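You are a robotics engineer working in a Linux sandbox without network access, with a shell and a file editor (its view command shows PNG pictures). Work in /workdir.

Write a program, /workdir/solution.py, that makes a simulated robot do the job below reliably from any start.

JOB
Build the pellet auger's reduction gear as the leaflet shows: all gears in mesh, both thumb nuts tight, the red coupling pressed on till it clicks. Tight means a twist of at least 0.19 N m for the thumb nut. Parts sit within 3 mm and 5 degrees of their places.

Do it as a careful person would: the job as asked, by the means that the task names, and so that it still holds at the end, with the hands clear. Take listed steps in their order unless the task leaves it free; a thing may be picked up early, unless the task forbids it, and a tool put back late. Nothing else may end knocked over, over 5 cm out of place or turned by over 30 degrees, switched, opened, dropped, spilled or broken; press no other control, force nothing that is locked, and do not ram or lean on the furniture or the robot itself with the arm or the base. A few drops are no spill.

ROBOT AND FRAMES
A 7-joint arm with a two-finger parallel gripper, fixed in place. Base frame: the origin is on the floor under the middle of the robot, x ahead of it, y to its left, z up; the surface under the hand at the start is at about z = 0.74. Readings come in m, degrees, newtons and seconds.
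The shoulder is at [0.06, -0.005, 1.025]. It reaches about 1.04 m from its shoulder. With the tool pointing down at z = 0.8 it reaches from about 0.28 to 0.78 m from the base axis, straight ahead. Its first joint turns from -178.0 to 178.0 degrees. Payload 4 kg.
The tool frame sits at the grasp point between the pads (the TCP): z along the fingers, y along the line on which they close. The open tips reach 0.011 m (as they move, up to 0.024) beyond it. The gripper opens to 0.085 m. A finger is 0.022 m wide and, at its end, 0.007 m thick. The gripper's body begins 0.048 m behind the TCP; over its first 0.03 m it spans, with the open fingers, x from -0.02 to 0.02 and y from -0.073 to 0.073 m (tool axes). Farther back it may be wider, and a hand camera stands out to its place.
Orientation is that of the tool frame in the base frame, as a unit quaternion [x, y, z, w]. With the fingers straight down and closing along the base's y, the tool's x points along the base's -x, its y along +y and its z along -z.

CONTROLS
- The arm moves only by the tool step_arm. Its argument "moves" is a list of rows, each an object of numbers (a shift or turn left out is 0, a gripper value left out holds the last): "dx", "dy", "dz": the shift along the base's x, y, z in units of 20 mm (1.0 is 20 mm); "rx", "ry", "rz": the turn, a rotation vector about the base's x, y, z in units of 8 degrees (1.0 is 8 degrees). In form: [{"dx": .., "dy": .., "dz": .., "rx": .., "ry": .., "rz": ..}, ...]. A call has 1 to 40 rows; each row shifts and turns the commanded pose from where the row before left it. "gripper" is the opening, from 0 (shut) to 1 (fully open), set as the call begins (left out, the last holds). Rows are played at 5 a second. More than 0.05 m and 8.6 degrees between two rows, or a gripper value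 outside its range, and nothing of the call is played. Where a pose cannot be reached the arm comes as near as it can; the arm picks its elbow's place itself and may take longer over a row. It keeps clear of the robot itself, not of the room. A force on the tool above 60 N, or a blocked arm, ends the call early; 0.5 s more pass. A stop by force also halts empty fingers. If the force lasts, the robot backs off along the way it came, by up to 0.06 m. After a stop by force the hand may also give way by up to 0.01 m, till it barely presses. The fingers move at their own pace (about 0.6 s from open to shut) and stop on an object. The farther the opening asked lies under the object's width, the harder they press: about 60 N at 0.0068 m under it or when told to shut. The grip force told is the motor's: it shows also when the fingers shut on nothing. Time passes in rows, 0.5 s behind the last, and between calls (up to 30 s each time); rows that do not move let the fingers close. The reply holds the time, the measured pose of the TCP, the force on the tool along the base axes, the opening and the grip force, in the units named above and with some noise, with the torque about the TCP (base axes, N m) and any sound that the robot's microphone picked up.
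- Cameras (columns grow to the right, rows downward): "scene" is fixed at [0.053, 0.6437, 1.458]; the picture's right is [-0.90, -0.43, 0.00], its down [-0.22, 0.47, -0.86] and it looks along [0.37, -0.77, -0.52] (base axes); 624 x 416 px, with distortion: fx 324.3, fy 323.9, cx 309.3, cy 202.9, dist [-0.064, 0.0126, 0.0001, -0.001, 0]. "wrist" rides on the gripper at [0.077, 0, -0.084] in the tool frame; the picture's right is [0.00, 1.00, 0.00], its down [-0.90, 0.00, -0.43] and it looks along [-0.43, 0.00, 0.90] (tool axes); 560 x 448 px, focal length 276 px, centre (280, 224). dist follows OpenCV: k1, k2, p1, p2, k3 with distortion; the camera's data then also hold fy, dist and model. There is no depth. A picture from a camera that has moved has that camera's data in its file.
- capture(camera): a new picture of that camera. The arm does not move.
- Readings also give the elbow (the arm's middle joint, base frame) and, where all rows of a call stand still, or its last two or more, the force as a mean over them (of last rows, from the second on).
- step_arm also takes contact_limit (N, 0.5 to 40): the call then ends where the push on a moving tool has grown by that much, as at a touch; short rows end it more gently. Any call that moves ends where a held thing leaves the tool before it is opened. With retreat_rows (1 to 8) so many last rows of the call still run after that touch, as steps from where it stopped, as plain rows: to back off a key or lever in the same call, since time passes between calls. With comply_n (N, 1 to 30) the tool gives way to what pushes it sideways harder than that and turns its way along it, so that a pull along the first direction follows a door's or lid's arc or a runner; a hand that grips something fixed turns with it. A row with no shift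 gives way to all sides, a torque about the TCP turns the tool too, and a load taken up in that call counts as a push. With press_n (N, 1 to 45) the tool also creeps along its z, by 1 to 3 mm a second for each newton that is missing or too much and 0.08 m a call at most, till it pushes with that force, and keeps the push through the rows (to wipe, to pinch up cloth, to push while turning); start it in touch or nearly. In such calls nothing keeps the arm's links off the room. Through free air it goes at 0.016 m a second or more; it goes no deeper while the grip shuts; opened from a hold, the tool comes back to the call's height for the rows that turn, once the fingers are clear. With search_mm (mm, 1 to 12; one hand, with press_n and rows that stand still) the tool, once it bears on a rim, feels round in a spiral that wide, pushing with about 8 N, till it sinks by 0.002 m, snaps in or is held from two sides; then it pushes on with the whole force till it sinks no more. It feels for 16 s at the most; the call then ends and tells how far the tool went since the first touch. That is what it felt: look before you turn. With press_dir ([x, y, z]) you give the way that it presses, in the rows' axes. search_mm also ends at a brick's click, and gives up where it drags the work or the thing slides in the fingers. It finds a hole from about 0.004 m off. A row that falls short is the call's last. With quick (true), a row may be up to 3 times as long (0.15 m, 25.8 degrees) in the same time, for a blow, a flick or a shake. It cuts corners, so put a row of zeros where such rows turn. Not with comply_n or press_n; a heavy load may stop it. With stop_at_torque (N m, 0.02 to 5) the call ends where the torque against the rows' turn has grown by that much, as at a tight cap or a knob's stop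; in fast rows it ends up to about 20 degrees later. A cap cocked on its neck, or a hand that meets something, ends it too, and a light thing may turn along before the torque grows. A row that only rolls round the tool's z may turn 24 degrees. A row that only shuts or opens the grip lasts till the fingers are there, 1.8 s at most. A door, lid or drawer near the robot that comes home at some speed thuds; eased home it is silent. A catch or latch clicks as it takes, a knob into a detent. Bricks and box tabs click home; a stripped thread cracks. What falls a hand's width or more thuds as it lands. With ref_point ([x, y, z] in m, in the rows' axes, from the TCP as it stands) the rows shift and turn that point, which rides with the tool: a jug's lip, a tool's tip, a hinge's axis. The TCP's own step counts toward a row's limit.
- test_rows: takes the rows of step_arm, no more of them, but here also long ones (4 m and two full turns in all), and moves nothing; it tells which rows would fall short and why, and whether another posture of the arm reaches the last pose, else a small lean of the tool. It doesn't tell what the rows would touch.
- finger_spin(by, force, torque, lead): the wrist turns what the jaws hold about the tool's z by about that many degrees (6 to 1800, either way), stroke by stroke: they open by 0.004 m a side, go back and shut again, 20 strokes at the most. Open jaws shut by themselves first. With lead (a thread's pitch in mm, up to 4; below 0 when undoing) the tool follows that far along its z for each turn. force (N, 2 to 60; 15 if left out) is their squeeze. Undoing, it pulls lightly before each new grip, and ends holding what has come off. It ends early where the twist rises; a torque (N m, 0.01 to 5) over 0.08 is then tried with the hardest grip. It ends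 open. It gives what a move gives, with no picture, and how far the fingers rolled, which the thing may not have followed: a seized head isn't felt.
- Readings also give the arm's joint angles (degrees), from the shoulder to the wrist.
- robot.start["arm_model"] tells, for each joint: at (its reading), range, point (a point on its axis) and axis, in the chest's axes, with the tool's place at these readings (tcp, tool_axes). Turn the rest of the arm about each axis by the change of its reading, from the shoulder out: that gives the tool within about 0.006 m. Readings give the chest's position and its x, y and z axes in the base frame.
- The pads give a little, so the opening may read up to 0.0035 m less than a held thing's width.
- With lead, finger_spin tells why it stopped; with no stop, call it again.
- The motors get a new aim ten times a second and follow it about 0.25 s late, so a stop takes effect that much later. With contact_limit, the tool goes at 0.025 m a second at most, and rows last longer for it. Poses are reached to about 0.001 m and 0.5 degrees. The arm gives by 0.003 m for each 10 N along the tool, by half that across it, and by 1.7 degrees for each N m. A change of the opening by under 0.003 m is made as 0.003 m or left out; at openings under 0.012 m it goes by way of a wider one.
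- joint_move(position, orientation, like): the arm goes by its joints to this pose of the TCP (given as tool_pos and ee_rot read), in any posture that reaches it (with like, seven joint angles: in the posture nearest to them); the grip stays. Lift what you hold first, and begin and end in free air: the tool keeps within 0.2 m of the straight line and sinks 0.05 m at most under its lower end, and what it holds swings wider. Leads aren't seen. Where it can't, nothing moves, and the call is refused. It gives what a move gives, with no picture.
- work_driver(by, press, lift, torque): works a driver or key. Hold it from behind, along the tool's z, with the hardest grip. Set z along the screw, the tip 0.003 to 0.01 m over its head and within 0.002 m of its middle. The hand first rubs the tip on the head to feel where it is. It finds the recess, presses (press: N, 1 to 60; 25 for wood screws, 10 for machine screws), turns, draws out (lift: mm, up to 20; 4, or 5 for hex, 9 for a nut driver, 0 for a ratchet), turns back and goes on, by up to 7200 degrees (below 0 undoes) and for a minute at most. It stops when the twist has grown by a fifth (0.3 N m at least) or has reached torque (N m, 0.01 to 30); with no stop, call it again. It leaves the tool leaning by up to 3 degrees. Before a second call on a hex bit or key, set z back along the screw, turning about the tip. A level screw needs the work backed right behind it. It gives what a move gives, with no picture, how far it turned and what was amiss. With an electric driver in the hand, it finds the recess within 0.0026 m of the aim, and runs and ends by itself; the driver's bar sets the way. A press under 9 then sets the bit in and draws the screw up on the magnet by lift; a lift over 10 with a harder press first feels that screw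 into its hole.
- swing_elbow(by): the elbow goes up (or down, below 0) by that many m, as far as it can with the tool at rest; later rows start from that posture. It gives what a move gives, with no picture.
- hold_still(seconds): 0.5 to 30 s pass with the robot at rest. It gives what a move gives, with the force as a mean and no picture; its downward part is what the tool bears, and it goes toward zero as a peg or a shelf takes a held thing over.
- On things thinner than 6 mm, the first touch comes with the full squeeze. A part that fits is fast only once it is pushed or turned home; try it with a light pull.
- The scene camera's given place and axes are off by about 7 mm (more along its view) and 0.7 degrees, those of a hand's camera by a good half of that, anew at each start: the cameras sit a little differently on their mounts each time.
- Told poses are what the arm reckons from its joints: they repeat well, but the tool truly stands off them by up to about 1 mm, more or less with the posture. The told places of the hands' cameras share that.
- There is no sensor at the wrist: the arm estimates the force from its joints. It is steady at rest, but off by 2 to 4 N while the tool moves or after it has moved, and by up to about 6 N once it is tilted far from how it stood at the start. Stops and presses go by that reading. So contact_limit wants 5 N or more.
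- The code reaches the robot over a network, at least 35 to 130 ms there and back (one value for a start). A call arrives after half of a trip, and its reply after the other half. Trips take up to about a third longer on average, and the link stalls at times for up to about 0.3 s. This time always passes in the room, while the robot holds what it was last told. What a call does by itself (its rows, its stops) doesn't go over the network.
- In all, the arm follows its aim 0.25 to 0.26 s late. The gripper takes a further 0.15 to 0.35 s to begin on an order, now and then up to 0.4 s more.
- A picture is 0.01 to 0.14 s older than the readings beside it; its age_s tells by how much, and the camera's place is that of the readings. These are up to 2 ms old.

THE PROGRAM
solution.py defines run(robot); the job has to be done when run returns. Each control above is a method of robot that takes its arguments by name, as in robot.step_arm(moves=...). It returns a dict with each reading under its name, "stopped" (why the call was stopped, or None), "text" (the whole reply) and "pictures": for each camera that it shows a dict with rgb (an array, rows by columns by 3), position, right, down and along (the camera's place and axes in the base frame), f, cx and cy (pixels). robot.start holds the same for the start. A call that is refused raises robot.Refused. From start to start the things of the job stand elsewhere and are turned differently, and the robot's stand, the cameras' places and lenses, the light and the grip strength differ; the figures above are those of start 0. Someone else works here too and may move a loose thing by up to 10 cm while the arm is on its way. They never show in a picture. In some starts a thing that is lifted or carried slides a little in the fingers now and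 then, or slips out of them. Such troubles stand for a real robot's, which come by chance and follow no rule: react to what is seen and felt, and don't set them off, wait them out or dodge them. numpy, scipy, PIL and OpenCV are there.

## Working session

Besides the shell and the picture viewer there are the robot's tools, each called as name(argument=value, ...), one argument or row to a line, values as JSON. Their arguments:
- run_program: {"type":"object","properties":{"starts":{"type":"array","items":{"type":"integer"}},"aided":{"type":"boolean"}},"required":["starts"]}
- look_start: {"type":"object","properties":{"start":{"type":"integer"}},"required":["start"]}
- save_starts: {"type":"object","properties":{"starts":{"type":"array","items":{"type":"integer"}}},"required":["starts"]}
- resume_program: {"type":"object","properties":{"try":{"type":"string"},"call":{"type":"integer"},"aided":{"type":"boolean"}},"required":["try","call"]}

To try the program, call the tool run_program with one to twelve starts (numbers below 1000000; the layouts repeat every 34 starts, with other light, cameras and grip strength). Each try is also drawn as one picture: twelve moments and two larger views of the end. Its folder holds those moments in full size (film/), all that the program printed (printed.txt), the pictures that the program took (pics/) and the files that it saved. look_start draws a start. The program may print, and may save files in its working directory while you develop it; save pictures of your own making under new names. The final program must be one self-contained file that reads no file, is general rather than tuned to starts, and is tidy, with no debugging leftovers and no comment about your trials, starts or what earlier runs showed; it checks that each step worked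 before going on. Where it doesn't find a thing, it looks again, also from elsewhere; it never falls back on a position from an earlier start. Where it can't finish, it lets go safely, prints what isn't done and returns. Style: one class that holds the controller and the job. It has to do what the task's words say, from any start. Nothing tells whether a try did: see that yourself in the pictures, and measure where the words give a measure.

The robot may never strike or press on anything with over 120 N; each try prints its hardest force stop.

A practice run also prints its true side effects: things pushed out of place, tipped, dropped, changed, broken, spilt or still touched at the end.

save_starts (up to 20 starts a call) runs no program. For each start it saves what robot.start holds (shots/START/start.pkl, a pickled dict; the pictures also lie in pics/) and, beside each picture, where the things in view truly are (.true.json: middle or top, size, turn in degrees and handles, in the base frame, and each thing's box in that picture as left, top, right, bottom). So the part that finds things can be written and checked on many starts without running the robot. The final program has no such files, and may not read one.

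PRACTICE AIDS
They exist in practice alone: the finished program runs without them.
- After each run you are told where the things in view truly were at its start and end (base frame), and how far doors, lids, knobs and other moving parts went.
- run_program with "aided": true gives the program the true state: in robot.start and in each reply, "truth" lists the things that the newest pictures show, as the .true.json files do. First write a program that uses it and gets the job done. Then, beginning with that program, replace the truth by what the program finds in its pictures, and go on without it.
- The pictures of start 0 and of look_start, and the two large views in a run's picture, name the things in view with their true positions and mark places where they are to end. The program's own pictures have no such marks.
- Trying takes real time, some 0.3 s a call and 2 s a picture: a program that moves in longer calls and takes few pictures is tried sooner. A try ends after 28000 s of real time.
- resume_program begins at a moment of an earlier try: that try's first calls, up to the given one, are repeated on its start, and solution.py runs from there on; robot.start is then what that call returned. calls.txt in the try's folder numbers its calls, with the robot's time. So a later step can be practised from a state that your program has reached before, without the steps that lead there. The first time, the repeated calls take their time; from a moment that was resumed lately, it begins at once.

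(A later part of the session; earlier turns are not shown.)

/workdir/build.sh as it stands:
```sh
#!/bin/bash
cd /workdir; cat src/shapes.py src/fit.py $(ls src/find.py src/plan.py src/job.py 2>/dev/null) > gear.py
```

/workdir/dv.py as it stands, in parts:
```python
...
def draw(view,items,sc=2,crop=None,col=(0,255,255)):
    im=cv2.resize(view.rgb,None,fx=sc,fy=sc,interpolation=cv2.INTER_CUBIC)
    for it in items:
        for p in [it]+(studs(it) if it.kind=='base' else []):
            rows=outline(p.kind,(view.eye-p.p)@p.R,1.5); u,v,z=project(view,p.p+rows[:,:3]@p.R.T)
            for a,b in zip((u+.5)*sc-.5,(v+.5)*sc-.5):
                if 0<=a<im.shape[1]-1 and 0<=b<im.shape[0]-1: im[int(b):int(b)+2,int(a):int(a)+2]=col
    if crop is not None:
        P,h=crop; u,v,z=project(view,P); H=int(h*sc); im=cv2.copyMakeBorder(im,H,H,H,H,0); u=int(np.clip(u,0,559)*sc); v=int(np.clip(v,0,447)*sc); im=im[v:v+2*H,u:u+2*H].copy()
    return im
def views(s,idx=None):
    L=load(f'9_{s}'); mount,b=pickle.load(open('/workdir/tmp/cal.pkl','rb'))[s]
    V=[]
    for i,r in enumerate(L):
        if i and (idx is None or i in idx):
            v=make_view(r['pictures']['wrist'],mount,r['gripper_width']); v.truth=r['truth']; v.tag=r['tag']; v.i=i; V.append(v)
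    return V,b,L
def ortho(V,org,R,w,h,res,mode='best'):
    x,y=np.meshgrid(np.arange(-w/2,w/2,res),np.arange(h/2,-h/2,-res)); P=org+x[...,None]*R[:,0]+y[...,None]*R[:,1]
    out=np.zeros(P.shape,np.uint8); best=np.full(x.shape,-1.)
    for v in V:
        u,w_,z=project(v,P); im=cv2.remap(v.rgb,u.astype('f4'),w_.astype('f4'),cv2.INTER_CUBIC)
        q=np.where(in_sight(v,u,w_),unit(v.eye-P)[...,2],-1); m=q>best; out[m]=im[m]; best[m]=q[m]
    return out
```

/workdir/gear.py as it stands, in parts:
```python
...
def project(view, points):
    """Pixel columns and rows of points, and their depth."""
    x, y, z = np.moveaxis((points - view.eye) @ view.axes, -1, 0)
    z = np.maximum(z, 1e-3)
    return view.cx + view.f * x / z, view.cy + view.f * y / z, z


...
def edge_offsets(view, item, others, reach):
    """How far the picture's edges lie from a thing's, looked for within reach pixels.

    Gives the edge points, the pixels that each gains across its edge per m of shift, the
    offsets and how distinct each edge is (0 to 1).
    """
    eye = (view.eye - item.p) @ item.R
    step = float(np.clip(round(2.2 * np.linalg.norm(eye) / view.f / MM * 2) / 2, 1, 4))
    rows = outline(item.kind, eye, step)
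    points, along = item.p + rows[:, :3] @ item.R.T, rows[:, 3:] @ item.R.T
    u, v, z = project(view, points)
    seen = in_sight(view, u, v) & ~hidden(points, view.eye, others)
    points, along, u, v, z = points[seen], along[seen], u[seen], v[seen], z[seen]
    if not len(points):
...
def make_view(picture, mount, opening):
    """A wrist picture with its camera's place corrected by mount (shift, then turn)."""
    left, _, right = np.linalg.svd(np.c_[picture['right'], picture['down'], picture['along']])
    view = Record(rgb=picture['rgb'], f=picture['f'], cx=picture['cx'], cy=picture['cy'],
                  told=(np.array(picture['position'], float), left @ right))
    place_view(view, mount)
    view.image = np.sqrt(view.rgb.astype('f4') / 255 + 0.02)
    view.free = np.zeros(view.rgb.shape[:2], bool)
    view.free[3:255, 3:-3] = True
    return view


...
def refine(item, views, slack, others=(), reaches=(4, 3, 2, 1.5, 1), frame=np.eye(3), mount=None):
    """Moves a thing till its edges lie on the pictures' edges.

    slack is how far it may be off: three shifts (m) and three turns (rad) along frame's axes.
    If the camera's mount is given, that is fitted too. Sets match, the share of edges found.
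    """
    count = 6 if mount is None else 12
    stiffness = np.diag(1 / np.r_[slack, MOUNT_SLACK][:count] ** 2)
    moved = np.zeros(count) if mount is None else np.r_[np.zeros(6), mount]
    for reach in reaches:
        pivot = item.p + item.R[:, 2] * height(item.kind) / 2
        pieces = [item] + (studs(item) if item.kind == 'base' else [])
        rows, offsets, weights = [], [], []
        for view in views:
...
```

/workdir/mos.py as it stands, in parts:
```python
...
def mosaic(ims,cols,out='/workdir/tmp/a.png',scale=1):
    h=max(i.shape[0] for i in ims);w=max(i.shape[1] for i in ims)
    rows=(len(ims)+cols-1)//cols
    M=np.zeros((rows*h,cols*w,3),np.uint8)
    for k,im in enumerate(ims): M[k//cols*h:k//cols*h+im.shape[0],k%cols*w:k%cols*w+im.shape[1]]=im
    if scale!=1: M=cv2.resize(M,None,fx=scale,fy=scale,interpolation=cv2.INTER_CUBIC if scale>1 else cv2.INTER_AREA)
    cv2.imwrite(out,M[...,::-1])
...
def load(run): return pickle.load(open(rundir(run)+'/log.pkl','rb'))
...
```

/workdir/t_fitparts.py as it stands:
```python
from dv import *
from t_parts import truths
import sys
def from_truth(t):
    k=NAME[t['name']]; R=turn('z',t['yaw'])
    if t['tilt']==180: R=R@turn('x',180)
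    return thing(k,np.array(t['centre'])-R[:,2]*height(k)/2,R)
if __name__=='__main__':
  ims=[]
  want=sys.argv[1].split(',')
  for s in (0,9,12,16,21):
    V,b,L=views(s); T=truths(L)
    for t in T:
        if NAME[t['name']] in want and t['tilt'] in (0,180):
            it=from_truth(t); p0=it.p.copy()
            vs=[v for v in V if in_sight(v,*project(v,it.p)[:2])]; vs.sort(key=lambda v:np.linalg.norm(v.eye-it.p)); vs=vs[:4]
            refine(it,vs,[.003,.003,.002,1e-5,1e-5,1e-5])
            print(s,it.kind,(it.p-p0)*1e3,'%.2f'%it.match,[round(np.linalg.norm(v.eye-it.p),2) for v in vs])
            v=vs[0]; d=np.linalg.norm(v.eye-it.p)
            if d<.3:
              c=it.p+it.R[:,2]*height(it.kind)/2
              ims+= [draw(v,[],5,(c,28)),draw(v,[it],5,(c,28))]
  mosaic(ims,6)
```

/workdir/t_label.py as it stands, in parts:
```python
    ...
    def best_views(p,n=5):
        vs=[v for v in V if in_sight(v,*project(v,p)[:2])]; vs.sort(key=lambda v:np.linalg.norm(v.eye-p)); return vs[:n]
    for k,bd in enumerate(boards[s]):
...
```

View /workdir/tmp/a.png

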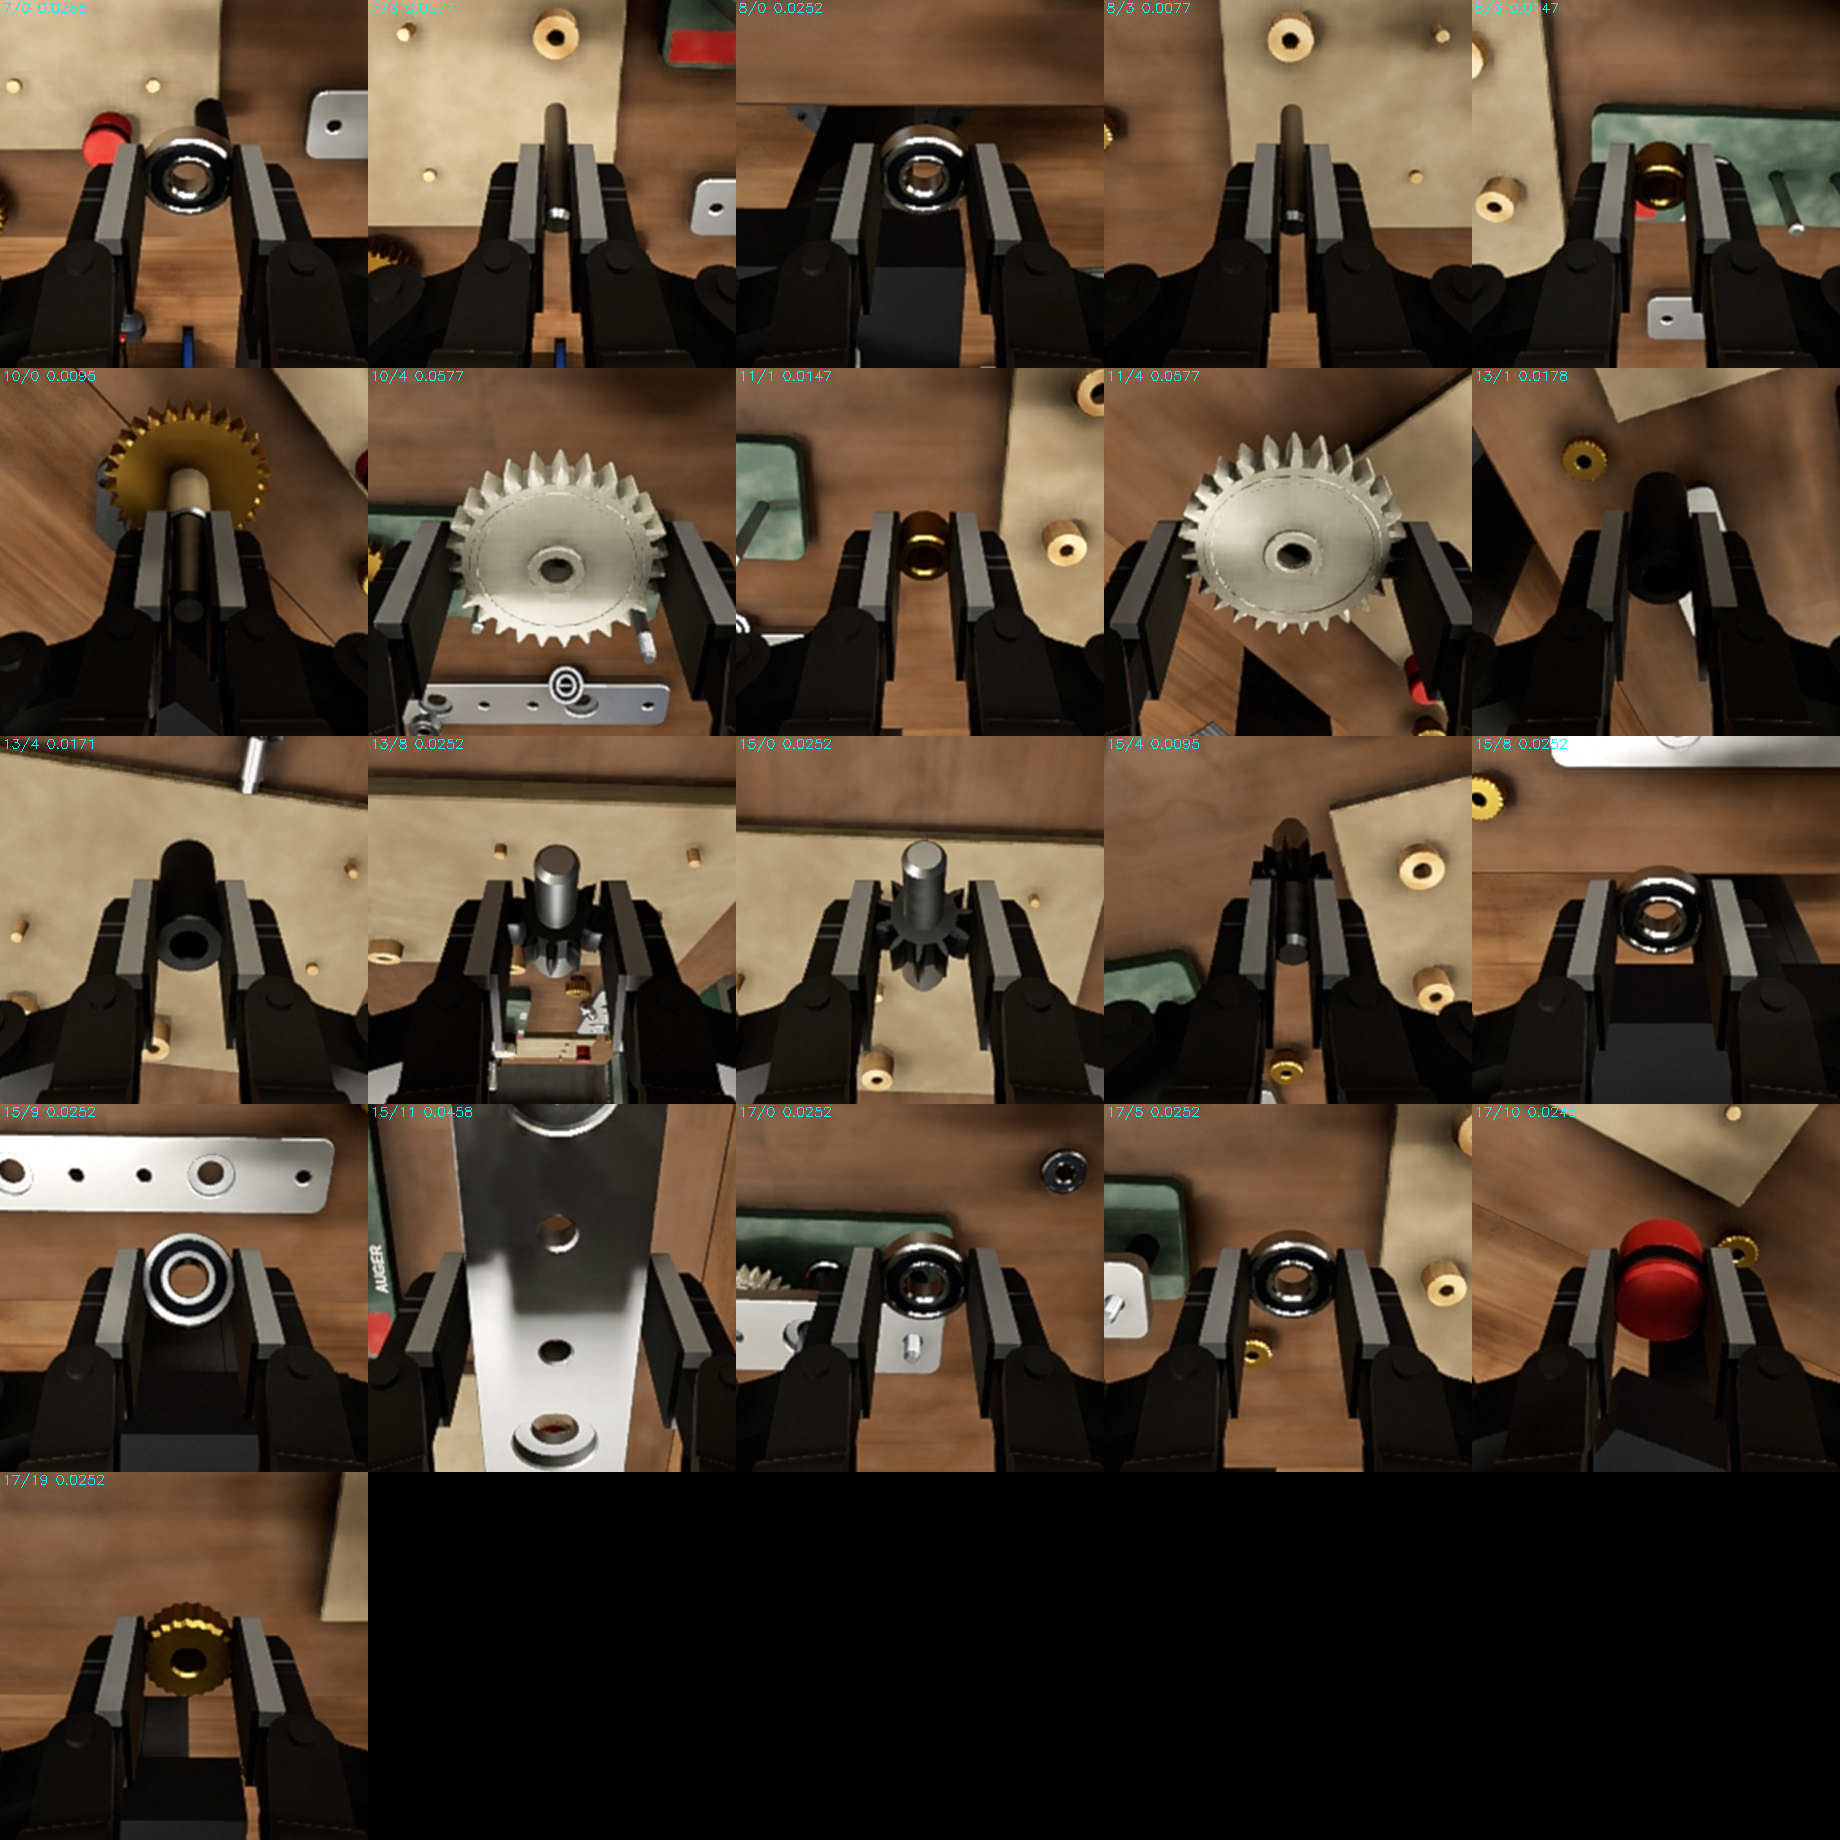

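```bash
cd /workdir
cat > src/shapes.py <<'E'
"""Builds the pellet auger's reduction gear with a wrist camera and a two-finger gripper."""
from functools import lru_cache
from itertools import product
from types import SimpleNamespace as Record

import cv2
import numpy as np
from scipy.spatial.transform import Rotation

MM = 0.001
UP = np.array([0.0, 0.0, 1.0])
TABLE = 0.740

# ------------------------------------------------------------------------------------------------
# Shapes. Sizes are in mm; z runs up from the underside of a thing as it sits when fitted.
# ------------------------------------------------------------------------------------------------

# Round things: a first point (r, z), then (r, z, material of the stretch that ends there).
PROFILES = {
    'bearing': [(5.2, 0), (7.6, 0, 'steel'), (10.5, 0, 'black'), (12.8, 0, 'steel'),
                (12.8, 8, 'steel'), (10.5, 8, 'steel'), (7.6, 8, 'black'), (5.2, 8, 'steel'),
                (5.2, 0, 'bore')],
    'pin': [(0, 0), (4, 0, 'steel'), (4, 57, 'steel'), (0, 57, 'steel')],
    'short spacer': [(4.3, 0), (7.4, 0, 'brass'), (7.4, 13, 'brass'), (4.3, 13, 'brass'),
                     (4.3, 0, 'bore')],
    'long spacer': [(4.5, 0), (8.8, 0, 'black'), (8.8, 41, 'black'), (4.5, 41, 'black'),
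                    (4.5, 0, 'bore')],
    'wheel': [(0, 0), (4.85, 0, 'steel'), (4.85, 9, 'steel'), (27, 9, 'brass'),
              (27, 19.5, 'brass'), (6.75, 19.5, 'brass'), (6.75, 44, 'steel'),
              (4.85, 44, 'steel'), (4.85, 76.5, 'steel'), (0, 76.5, 'steel')],
    'double gear': [(4.2, 0), (11.2, 0, 'nylon'), (11.2, 14.5, 'nylon'), (27, 14.5, 'nylon'),
                    (27, 25.5, 'nylon'), (7.2, 25.5, 'nylon'), (7.2, 27, 'nylon'),
                    (4.2, 27, 'nylon'), (4.2, 0, 'bore')],
    'pinion': [(0, 0), (4.85, 0, 'steel'), (4.85, 7.5, 'steel'), (7, 7.5, 'steel'),
               (7, 31, 'steel'), (11.2, 31, 'black'), (11.2, 45, 'black'), (4.85, 45, 'black'),
               (4.85, 70, 'steel'), (0, 70, 'steel')],
    'nut': [(4.3, 0), (7.4, 0, 'brass'), (7.4, 7, 'brass'), (12.4, 7, 'brass'),
            (12.4, 17, 'brass'), (4.3, 17, 'brass'), (4.3, 0, 'bore')],
    'coupling': [(0, 16), (5.2, 16, 'bore'), (5.2, 0, 'bore'), (12.4, 0, 'red'), (12.4, 15, 'red'),
                 (12.4, 20, 'black'), (12.4, 24, 'red'), (0, 24, 'red')],
    'stud': [(0, 0), (4, 0, 'steel'), (4, 63, 'steel'), (0, 63, 'steel')],
    'pin holder': [(4.3, 0), (11, 0, 'wood'), (11, 14, 'wood'), (4.3, 14, 'wood'),
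                   (4.3, 0, 'bore')],
    'shaft holder': [(5, 0), (12, 0, 'wood'), (12, 11, 'wood'), (5, 11, 'wood'), (5, 0, 'bore')],
    'peg': [(0, 0), (3.2, 0, 'wood'), (3.2, 10, 'wood'), (0, 10, 'wood')],
}
# Toothed rims, by the radius that stands for them in a profile: teeth, root and tip radius.
TEETH = {27: (27, 24.5, 29), 11.2: (11, 8.5, 13)}
# The rim of each gear whose teeth are fitted: its radius, and the heights of its two faces.
RIMS = {'wheel': (27, 9, 19.5), 'double gear': (27, 14.5, 25.5), 'pinion': (11.2, 31, 45)}
# Flat things: half length, half width, height, corner radius, material, holes as (x, r, z).
SLABS = {
    'base': (132, 40, 16, 9, 'green', [(x, r, z) for s in (-1, 1) for x, r, z in (
        (s * 57.5, 13.4, 16), (s * 19.2, 4.3, 16))]),
    'plate': (125, 23, 10, 7, 'steel', [(x, r, z) for s in (-1, 1) for x, r, z in (
        (s * 57.5, 13.3, 10), (s * 57.5, 7.3, 5), (s * 19.2, 4.3, 10), (s * 111, 4.75, 10))]),
    'board': (115, 140, 12, 0, 'board', []),
}
LABEL = (-128, -92, -36.5, -18.5)


def unit(v):
    return v / (np.linalg.norm(v, axis=-1, keepdims=True) + 1e-12)


def turn(axis, degrees):
    """The matrix of a turn about the x, y or z axis."""
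    i, j = {'x': (1, 2), 'y': (2, 0), 'z': (0, 1)}[axis]
    c, s, matrix = np.cos(np.radians(degrees)), np.sin(np.radians(degrees)), np.eye(3)
    matrix[i, i], matrix[i, j], matrix[j, i], matrix[j, j] = c, -s, s, c
    return matrix


def heading(v):
    return np.degrees(np.arctan2(v[1], v[0]))


def angle(a, b):
    return np.degrees(np.arccos(np.clip(unit(a) @ unit(b), -1, 1)))


def thing(kind, place, axes=np.eye(3)):
    """A thing whose underside's middle is at place; the third of its axes is its own up."""
    return Record(kind=kind, p=np.array(place, float), R=np.array(axes, float))


def local(item, x, y, z):
    """The point of a thing at x, y, z mm in its own frame."""
    return item.p + item.R @ np.array([x, y, z]) * MM


@lru_cache(None)
def stretches(kind):
    """Rows r0, z0, r1, z1 (m) of a round thing's profile."""
    corners = np.array([point[:2] for point in PROFILES[kind]], float) * MM
    return np.hstack([corners[:-1], corners[1:]])


@lru_cache(None)
def height(kind):
    return SLABS[kind][2] * MM if kind in SLABS else stretches(kind)[:, 1::2].max()


@lru_cache(None)
def half_size(kind):
    """Half the sides (m) of the box round a thing."""
    if kind in SLABS:
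        return np.array([SLABS[kind][0] * MM, SLABS[kind][1] * MM, height(kind) / 2])
    radius = TEETH[RIMS[kind][0]][2] * MM if kind in RIMS else stretches(kind)[:, 0].max()
    return np.array([radius, radius, height(kind) / 2])


def middle(item):
    return item.p + item.R[:, 2] * height(item.kind) / 2


def enter_box(half, origins, rays):
    """The length at which rays enter a box round the origin, and the axis that they cross."""
    rays = np.where(abs(rays) < 1e-9, 1e-9, rays)
    a, b = (-half - origins) / rays, (half - origins) / rays
    near, far = np.minimum(a, b), np.maximum(a, b).min(1)
    length = near.max(1)
    return np.where((length < far) & (length > 0), length, np.inf), near.argmax(1)


def cast(kind, eye, rays):
    """Where rays, in a thing's own frame, first meet it: their length, the stretch, its normal."""
    if kind in SLABS:
        length, axis = enter_box(half_size(kind), eye - UP * height(kind) / 2, rays)
        return length, 0 * axis, -np.eye(3)[axis] * np.sign(rays)
    r0, z0, r1, z1 = stretches(kind).T[:, :, None]
    (ox, oy, oz), (dx, dy, dz) = eye, rays.T
    a, b, c = dx * dx + dy * dy + 1e-12, ox * dx + oy * dy, ox * ox + oy * oy
    with np.errstate(invalid='ignore', divide='ignore'):
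        flat = (z0 - oz) / dz
        rr = c + flat * (2 * b + a * flat)
        on_face = (z0 == z1) & (rr >= np.minimum(r0, r1) ** 2) & (rr <= np.maximum(r0, r1) ** 2)
        wall = (-b - np.sign(z1 - z0) * np.sqrt(b * b - a * (c - r0 * r0))) / a
        z = oz + wall * dz
        on_wall = (z0 != z1) & (z >= np.minimum(z0, z1)) & (z <= np.maximum(z0, z1))
    lengths = np.where(on_face, flat, np.where(on_wall, wall, np.inf))
    lengths[lengths <= 0] = np.inf
    length, stretch = lengths.min(0), lengths.argmin(0)
    outward = unit((eye + rays * np.minimum(length, 9)[:, None]) * [1, 1, 0])
    return length, stretch, outward * np.sign(z1 - z0)[stretch] + UP * np.sign(r0 - r1)[stretch]


def circle(r, z, step, x=0.0):
    around = np.linspace(0, 2 * np.pi, max(8, int(2 * np.pi * r / step)), endpoint=False)
    c, s, zero = np.cos(around), np.sin(around), 0 * around
    return np.c_[x + r * c, r * s, z + zero, -s, c, zero]


def line(a, b, step):
    a, b = np.array(a, float), np.array(b, float)
    count = max(1, int(round(np.linalg.norm(b - a) / step)))
    share = (np.arange(count)[:, None] + 0.5) / count
    return np.c_[a + share * (b - a), np.tile(unit(b - a), (count, 1))]


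def rim(x0, x1, y0, y1, z, corner, step):
    return np.vstack([line((x0 + corner, y, z), (x1 - corner, y, z), step) for y in (y0, y1)]
                     + [line((x, y0 + corner, z), (x, y1 - corner, z), step) for x in (x0, x1)])


@lru_cache(None)
def creases(kind, step):
    """Points and directions (rows of six, m) along the edges that are fixed on a thing."""
    if kind in SLABS:
        long, wide, high, corner, _, holes = SLABS[kind]
        rows = [rim(-long, long, -wide, wide, high, corner, 2 * step)]
        rows += [circle(r, z, step, x) for x, r, z in holes]
        if kind == 'base':
            rows.append(rim(*LABEL, high, 1, step))
    else:
        corners = sorted({point[:2] for point in PROFILES[kind] if point[0] > 0})
        rows = [circle(r, z, step) for r, z in corners if r not in TEETH]
    return np.vstack(rows) * [MM, MM, MM, 1, 1, 1]


@lru_cache(None)
def flanks(kind, z):
    """Rows like creases along the flanks of a gear's teeth, on its face at height z."""
    count, root, tip = TEETH[RIMS[kind][0]]
    tooth = np.vstack([line((root + 0.4, side * FLANK[0], z), (tip - 0.4, side * FLANK[1], z), 1.8)
                       for side in (-1, 1)]).reshape(-1, 3)
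    rows = np.vstack([tooth @ turn('z', 360 * k / count).T for k in range(count)])
    return rows.reshape(-1, 6) * [MM, MM, MM, 1, 1, 1]


FLANK = [1.9, 0.45]


def outline(kind, eye, step, teeth=True):
    """The edges of a thing that an eye (in the thing's frame) sees, as rows like creases."""
    rows = [creases(kind, step)]
    if kind in SLABS:
        return rows[0]
    away, distance = np.hypot(*eye[:2]), np.linalg.norm(eye)
    for r, z0, r1, z1 in stretches(kind):
        if z1 > z0 and away > 2 * r:
            r += MM * (round(r / MM, 2) in TEETH)
            for around in np.arctan2(eye[1], eye[0]) + np.arccos(r / away) * np.array([-1, 1]):
                x, y = r * np.cos(around), r * np.sin(around)
                rows.append(line((x, y, z0), (x, y, z1), step * MM * distance / away))
    if teeth and kind in RIMS:
        rows.append(flanks(kind, RIMS[kind][1 + int(eye[2] > RIMS[kind][1] * MM)]))
    rows = np.vstack(rows)
    return rows[cast(kind, eye, rows[:, :3] - eye)[0] > 1 - 0.6 * MM / distance]


def studs(base):
    return [thing('stud', local(base, x, 0, 16), base.R) for x in (-111, 111)]


def hidden(points, eye, items):
    """Which points have one of the things between them and the eye."""
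    out = np.zeros(len(points), bool)
    for item in items:
        length = cast(item.kind, (eye - item.p) @ item.R, (points - eye) @ item.R)[0]
        out |= length < 1 - MM / np.linalg.norm(points - eye, axis=1)
    return out


def finger_reach(opening):
    """How far the finger tips stand beyond the tool's centre point."""
    return np.sqrt(0.0575 ** 2 - (opening / 2 - 0.0057) ** 2) - 0.033


def hand_boxes(opening):
    """The hand as boxes in the tool frame: rows of the lowest, then the highest corner."""
    y, z = opening / 2 / MM, finger_reach(opening) / MM
    finger = [(11, y, y + 7.5, z - 38, z), (11, y + 7, y + 13, z - 38, z - 7),
              (11, y + 7, y + 19, z - 38, z - 18), (13.5, y + 2, y + 25, z - 51, z - 30),
              (14, y + 10, y + 31, z - 58, z - 41), (19.5, y * 0.5 + 1, y + 14, -66, z - 39),
              (14, 20, 58 + y * 0.36, -80, z - 51)]
    rows = [(-x, min(s * y0, s * y1), z0, x, max(s * y0, s * y1), z1)
            for x, y0, y1, z0, z1 in finger for s in (-1, 1)]
    rows += [(-38, -45, -150, 38, 45, -62), (30, -46, -125, 98, 46, -74),
             (-47, -47, -330, 47, 47, -150)]
    return np.array(rows) * MM
E
cat > src/fit.py <<'E'


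# ------------------------------------------------------------------------------------------------
# Pictures, and the fit of a shape's edges to them
# ------------------------------------------------------------------------------------------------

ROWS = 380
EDGE = 0.035
MOUNT_SLACK = np.array([0.004] * 3 + [0.008] * 3)
FLAT = np.array([0.01, 0.01, 1e-5, 1e-5, 1e-5, 0.1])
FREE = np.array([0.004, 0.004, 0.004, 0.2, 0.2, 0.1])


def make_view(picture, tool, opening, mount):
    """A wrist picture, taken with the tool at that pose, made ready for measuring."""
    left, _, right = np.linalg.svd(np.c_[picture['right'], picture['down'], picture['along']])
    view = Record(rgb=picture['rgb'][:ROWS], f=picture['f'], cx=picture['cx'], cy=picture['cy'],
                  told=(np.array(picture['position'], float), left @ right))
    place_view(view, mount)
    view.image = np.sqrt(view.rgb.astype('f4') / 255 + 0.02)
    v, u = np.mgrid[ROWS - 140:ROWS:2, 0:view.rgb.shape[1]:2] + 0.5
    rays, eye = rays_at(view, u.ravel(), v.ravel()) @ tool.R, (view.eye - tool.p) @ tool.R
    depth = np.min([enter_box((box[3:] - box[:3]) / 2, eye - (box[3:] + box[:3]) / 2, rays)[0]
                    for box in hand_boxes(opening)[:-3]], axis=0)
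    depth = cv2.erode(np.minimum(depth, 9).reshape(u.shape).astype('f4'), np.ones((3, 3)))
    view.hand = np.zeros(view.rgb.shape[:2], 'f4')
    view.hand[2:, 2:-2] = 9
    view.hand[-140:-2, 2:-2] = depth.repeat(2, 0).repeat(2, 1)[:-2, 2:-2]
    view.hand[-2:] = 0
    return view


def place_view(view, mount):
    """Corrects the told place of the camera by how it sits on its mount: a shift, then a turn."""
    eye, axes = view.told
    view.eye = eye + axes @ mount[:3]
    view.axes = axes @ Rotation.from_rotvec(mount[3:]).as_matrix()


def rays_at(view, u, v):
    return np.c_[(u - view.cx) / view.f, (v - view.cy) / view.f, np.ones(np.size(u))] @ view.axes.T


def project(view, points):
    """Pixel columns and rows of points, and their depth."""
    x, y, z = np.moveaxis((points - view.eye) @ view.axes, -1, 0)
    z = np.maximum(z, 1e-3)
    return view.cx + view.f * x / z, view.cy + view.f * y / z, z


def pixel(view, u, v):
    """The flat index of the nearest pixel; what lies outside falls on the picture's border."""
    rows, columns = view.hand.shape
    return (np.clip(v + 0.5, 0, rows - 1).astype(int) * columns
            + np.clip(u + 0.5, 0, columns - 1).astype(int))


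def in_sight(view, points):
    u, v, z = project(view, points)
    return view.hand.flat[pixel(view, u, v)] > z


def sample(image, u, v):
    return cv2.remap(image, np.atleast_2d(u).astype('f4'), np.atleast_2d(v).astype('f4'),
                     cv2.INTER_LINEAR, borderMode=cv2.BORDER_REPLICATE)


def edge_offsets(view, item, others, reach):
    """How far the picture's edges lie from a thing's, looked for within reach pixels.

    Gives the edge points, the pixels that each gains across its edge per m of shift, the
    offsets and how distinct each edge is (0 to 1).
    """
    eye = (view.eye - item.p) @ item.R
    step = float(np.clip(round(2.2 * np.linalg.norm(eye) / view.f / MM * 2) / 2, 1, 4))
    rows = outline(item.kind, eye, step)
    points, along = item.p + rows[:, :3] @ item.R.T, rows[:, 3:] @ item.R.T
    seen = in_sight(view, points) & ~hidden(points, view.eye, others)
    points, along = points[seen], along[seen]
    u, v, z = project(view, points)
    if not len(points):
        return points, points, u, u
    right, down, ahead = view.axes.T
    du = (view.f * right - (u - view.cx)[:, None] * ahead) / z[:, None]
    dv = (view.f * down - (v - view.cy)[:, None] * ahead) / z[:, None]
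    nu, nv = unit(np.c_[-(dv * along).sum(1), (du * along).sum(1)]).T[:, :, None]
    s = np.arange(-np.ceil(reach) - 1, np.ceil(reach) + 1.1, 0.5)
    strip = sum(sample(view.image, u[:, None] + nu * s + side * nv, v[:, None] + nv * s - side * nu)
                for side in (-0.7, 0.7)) / 2
    slope = np.linalg.norm(strip[:, 2:] - strip[:, :-2], axis=2)
    s, inner = s[2:-2], slope[:, 1:-1]
    sharp = ((inner >= slope[:, :-2]) & (inner > slope[:, 2:])) / (1 + EDGE ** 2 / (inner ** 2 + 1e-9))
    best = (sharp * inner ** 0.3 * np.exp(-(s / reach) ** 2)).argmax(1)
    k = np.arange(len(best))
    a, b, c = slope[k, best], slope[k, best + 1], slope[k, best + 2]
    offset = s[best] + np.clip(0.25 * (a - c) / np.minimum(a - 2 * b + c, -1e-6), -0.3, 0.3)
    return points, nu * du + nv * dv, offset, sharp[k, best]


def set_teeth(item, views):
    """Spins a gear about its axis so that its teeth lie where the pictures show them."""
    radius, *faces = RIMS[item.kind]
    count, root, _ = TEETH[radius]
    wave = 0
    for view in views:
        z = faces[int((view.eye - item.p) @ item.R[:, 2] > faces[0] * MM)]
        ring = circle(radius, z, 0.7)[:, :3] * MM
        rings = [item.p + (ring * [r / radius, r / radius, 1]) @ item.R.T for r in (radius, root - 1.2)]
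        tooth, face = (sample(view.image, *project(view, points)[:2])[0] for points in rings)
        gap = np.linalg.norm(tooth - face, axis=1)
        wave -= (in_sight(view, rings[0]) * (gap - gap.mean())
                 * np.exp(1j * count * np.arctan2(ring[:, 1], ring[:, 0]))).sum()
    item.R = item.R @ turn('z', np.degrees(np.angle(wave)) / count)


def refine(item, views, slack, others=(), reaches=(4, 3, 2, 1.5, 1), frame=np.eye(3), mount=None):
    """Moves a thing till its edges lie on the pictures' edges.

    slack is how far it may be off: three shifts (m) and three turns (rad) along frame's axes.
    If the camera's mount is given, that is fitted too. Sets match, the share of edges found.
    """
    count = 6 if mount is None else 12
    stiffness = np.diag(1 / np.r_[slack, MOUNT_SLACK][:count] ** 2)
    moved = np.zeros(count) if mount is None else np.r_[np.zeros(6), mount]
    for reach in reaches:
        if item.kind in RIMS:
            set_teeth(item, views)
        pivot = middle(item)
        pieces = [item] + (studs(item) if item.kind == 'base' else [])
        rows, offsets, weights = [], [], []
        for view, piece in product(views, pieces):
            blockers = [other for other in [*pieces[1:], *others] if other is not piece]
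            points, gain, offset, weight = edge_offsets(view, piece, blockers, reach)
            rows.append(np.c_[gain @ frame, np.cross(points - pivot, gain) @ frame, -gain @ view.axes,
                              -np.cross(points - view.eye, gain) @ view.axes][:, :count])
            offsets.append(offset)
            weights.append(weight)
        rows, offsets, weights = np.vstack(rows), np.hstack(offsets), np.hstack(weights)
        step, scale = np.zeros(count), max(0.5, reach / 2.5)
        for _ in range(4):
            w = weights / (1 + ((offsets - rows @ step) / scale) ** 2) / (2 * scale) ** 2
            normal = rows.T @ (rows * w[:, None]) + stiffness
            step = np.linalg.solve(normal, rows.T @ (w * offsets) - stiffness @ moved)
        moved += step
        spin = Rotation.from_rotvec(frame @ step[3:6]).as_matrix()
        item.p, item.R = pivot + frame @ step[:3] + spin @ (item.p - pivot), spin @ item.R
        if mount is not None:
            mount[:] = moved[6:]
            for view in views:
                place_view(view, mount)
    near = np.exp(-((offsets - rows @ step) / 0.8) ** 2)
    item.match = float((weights * near).sum() / (len(weights) + 10))
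    item.spread = np.sqrt(np.diag(np.linalg.inv(normal)))
    return item
E
./build.sh; python3 - <<'E'
s=open('/workdir/dv.py').read()
s=s.replace("v=make_view(r['pictures']['wrist'],mount,r['gripper_width']); v.truth","v=mk(r,mount); v.truth")
s=s.replace("def views(s,idx=None):","""def tool_of(r): return Record(p=np.array(r['tool_pos']),R=Rotation.from_quat(r['ee_rot']).as_matrix())
def mk(r,mount):
    v=make_view(r['pictures']['wrist'],tool_of(r),r['gripper_width'],mount); v.tool=tool_of(r); return v
def near_views(V,p,n=5): return sorted([v for v in V if in_sight(v,p)],key=lambda v:np.linalg.norm(v.eye-p))[:n]
def views(s,idx=None):""")
s=s.replace("np.where(in_sight(v,u,w_),","np.where(in_sight(v,P),")
s=s.replace("np.clip(v,0,447)","np.clip(v,0,ROWS-1)")
open('/workdir/dv.py','w').write(s)
E
sed -i 's/in_sight(v,\*project(v,p)\[:2\])/in_sight(v,p)/' t_label.py
python3 - <<'E'
import sys; sys.path.insert(0,'/workdir')
from dv import *
V,b,L=views(12,(18,20,22)); ims=[]
t=time.time(); mk(L[18],np.zeros(6)); print(time.time()-t)
for v in V:
    im=(255*(v.rgb/255.)**.6).astype('u1'); e=cv2.Canny((np.clip(v.hand,0,.25)*1000).astype('u1'),20,40)>0; im[e]=(0,255,255); ims.append(cv2.resize(im[220:],None,fx=2.5,fy=2.5))
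mosaic(ims,1)
E
```

```text
0.02653980255126953
```

View /workdir/tmp/a.png

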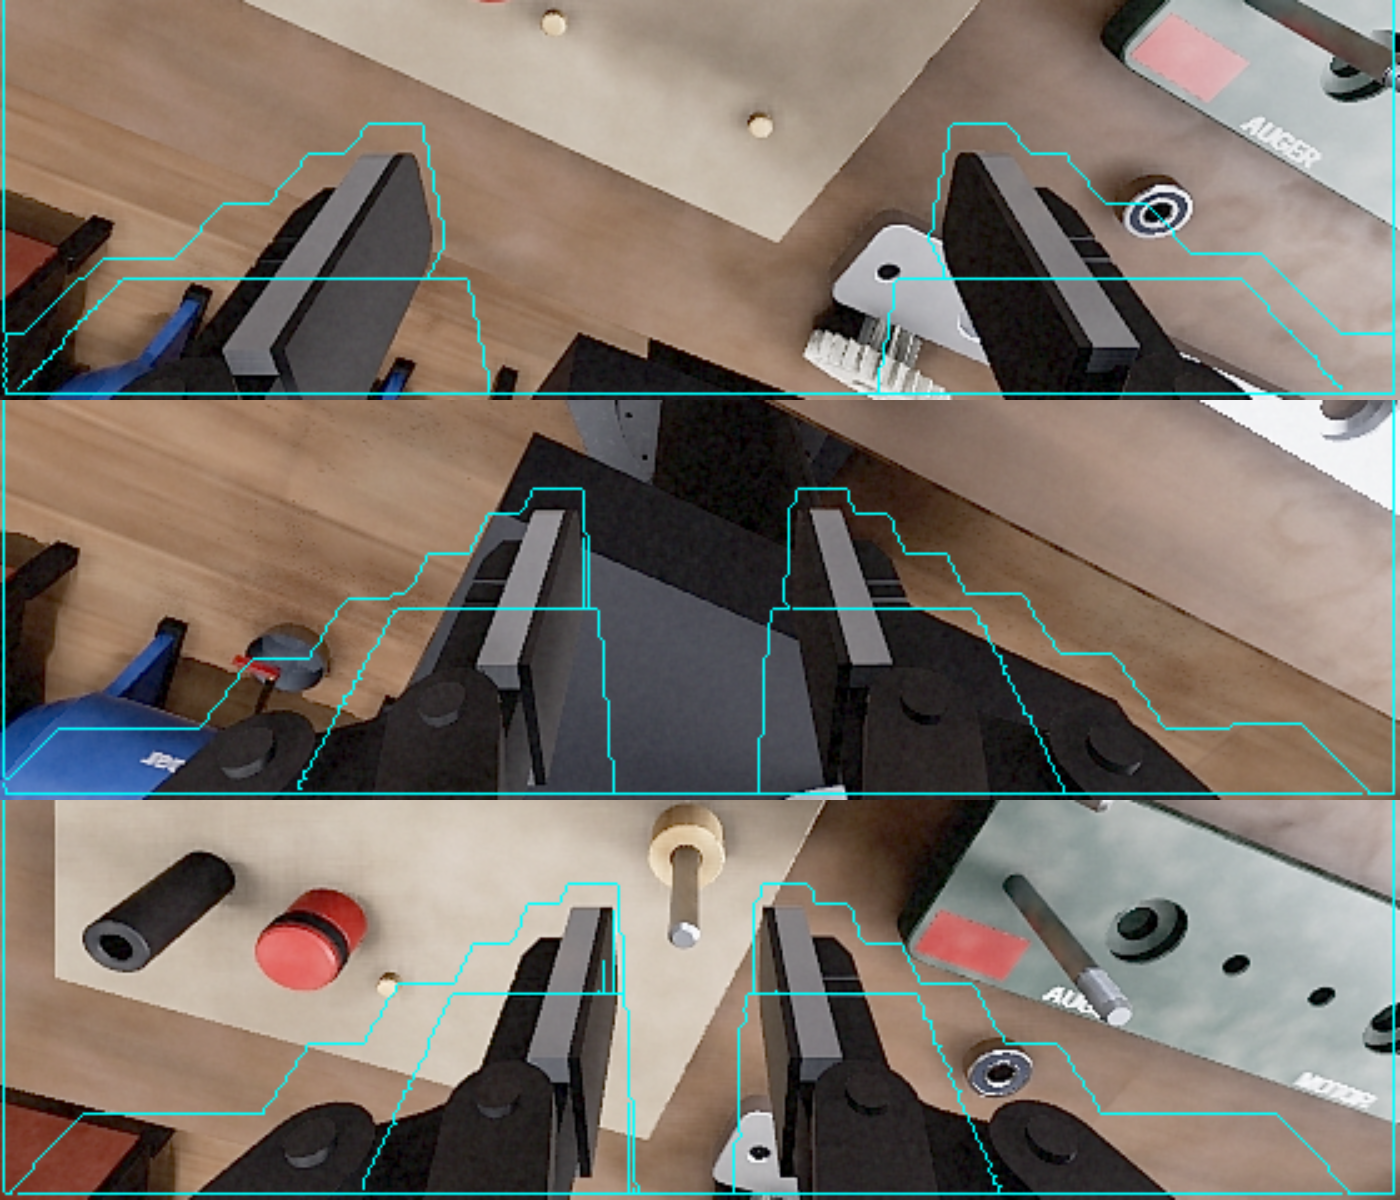

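```bash
cd /workdir; python3 - <<'E'
from dv import *
V,b,L=views(12,(22,)); v=V[0]; print(pickle.load(open('tmp/cal.pkl','rb'))[12][0]*1e3)
eye=(v.eye-v.tool.p)@v.tool.R; print(eye*1e3)
def bp(px,py,x,oy=800):
    r=rays_at(v,np.array([px/2.5-.3]),np.array([220+(py-oy)/2.5-.3]))[0]@v.tool.R
    return (eye+r*(x*MM-eye[0])/r[0])*1e3
for x in (11,9,7.5):
  print('x',x)
  for p in ((573,908),(603,908),(775,908),(805,908),(528,1060),(572,1060),(800,1060),(843,1060)): print(p,bp(*p,x))
print('follower')
for x in (7.5,11,13.5):
  for p in ((535,938),(843,938),(522,955),(856,955),(485,1070),(890,1070)): print(x,p,bp(*p,x))
for x in (19.5,): 
  for p in ((497,1105),(868,1100),(510,1063),(865,1063)): print(x,p,bp(*p,x))
for x in (11,13.5):
  for p in ((312,1155),(1062,1152),(330,1103),(1040,1100)): print(x,p,bp(*p,x))
im=cv2.resize((255*(v.rgb/255.)**.5).astype('u1')[245:375,190:370],None,fx=8,fy=8,interpolation=cv2.INTER_CUBIC); mosaic([im],1)
E
```

```text
[ 1.44 -1.38  6.12  3.61  8.2   1.11]
[ 74.69   1.34 -78.97]
x 11
(573, 908) [ 11.   -19.08  17.89]
(603, 908) [ 11.   -14.11  17.89]
(775, 908) [11.   14.45 17.89]
(805, 908) [11.   19.44 17.89]
(528, 1060) [ 11.   -19.17 -15.57]
(572, 1060) [ 11.   -13.8  -15.58]
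(800, 1060) [ 11.    14.07 -15.63]
(843, 1060) [ 11.    19.33 -15.64]
x 9
(573, 908) [  9.   -19.72  20.93]
(603, 908) [  9.   -14.59  20.93]
(775, 908) [ 9.   14.86 20.93]
(805, 908) [ 9.   20.01 20.93]
(528, 1060) [  9.   -19.82 -13.58]
(572, 1060) [  9.   -14.28 -13.59]
(800, 1060) [  9.    14.47 -13.65]
(843, 1060) [  9.    19.9  -13.66]
x 7.5
(573, 908) [  7.5  -20.2   23.21]
(603, 908) [  7.5  -14.96  23.21]
(775, 908) [ 7.5  15.17 23.21]
(805, 908) [ 7.5  20.44 23.21]
(528, 1060) [  7.5  -20.3  -12.09]
(572, 1060) [  7.5  -14.64 -12.1 ]
(800, 1060) [  7.5   14.77 -12.15]
(843, 1060) [  7.5   20.32 -12.16]
follower
7.5 (535, 938) [  7.5  -24.98  14.37]
7.5 (843, 938) [ 7.5  25.41 14.35]
7.5 (522, 955) [  7.5  -26.07   9.87]
7.5 (856, 955) [ 7.5  26.6   9.83]
7.5 (485, 1070) [  7.5  -25.37 -13.76]
7.5 (890, 1070) [  7.5   25.97 -13.86]
11 (535, 938) [ 11.   -23.61   9.51]
11 (843, 938) [11.   24.16  9.49]
11 (522, 955) [ 11.   -24.64   5.24]
11 (856, 955) [11.   25.28  5.2 ]
11 (485, 1070) [ 11.   -23.98 -17.15]
11 (890, 1070) [ 11.    24.69 -17.25]
13.5 (535, 938) [ 13.5  -22.63   6.04]
13.5 (843, 938) [13.5  23.26  6.02]
13.5 (522, 955) [ 13.5  -23.62   1.93]
13.5 (856, 955) [13.5  24.34  1.9 ]
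13.5 (485, 1070) [ 13.5  -22.98 -19.58]
13.5 (890, 1070) [ 13.5   23.77 -19.67]
19.5 (497, 1105) [ 19.5  -18.18 -29.89]
19.5 (868, 1100) [ 19.5   18.4  -29.36]
19.5 (510, 1063) [ 19.5  -18.24 -24.45]
19.5 (865, 1063) [ 19.5   19.17 -24.52]
11 (312, 1155) [ 11.   -38.86 -28.73]
11 (1062, 1152) [ 11.    40.02 -28.58]
11 (330, 1103) [ 11.   -40.19 -22.01]
11 (1040, 1100) [ 11.    40.76 -21.77]
13.5 (312, 1155) [ 13.5  -37.28 -30.7 ]
13.5 (1062, 1152) [ 13.5   38.5  -30.56]
13.5 (330, 1103) [ 13.5  -38.56 -24.24]
13.5 (1040, 1100) [ 13.5   39.21 -24.01]
```

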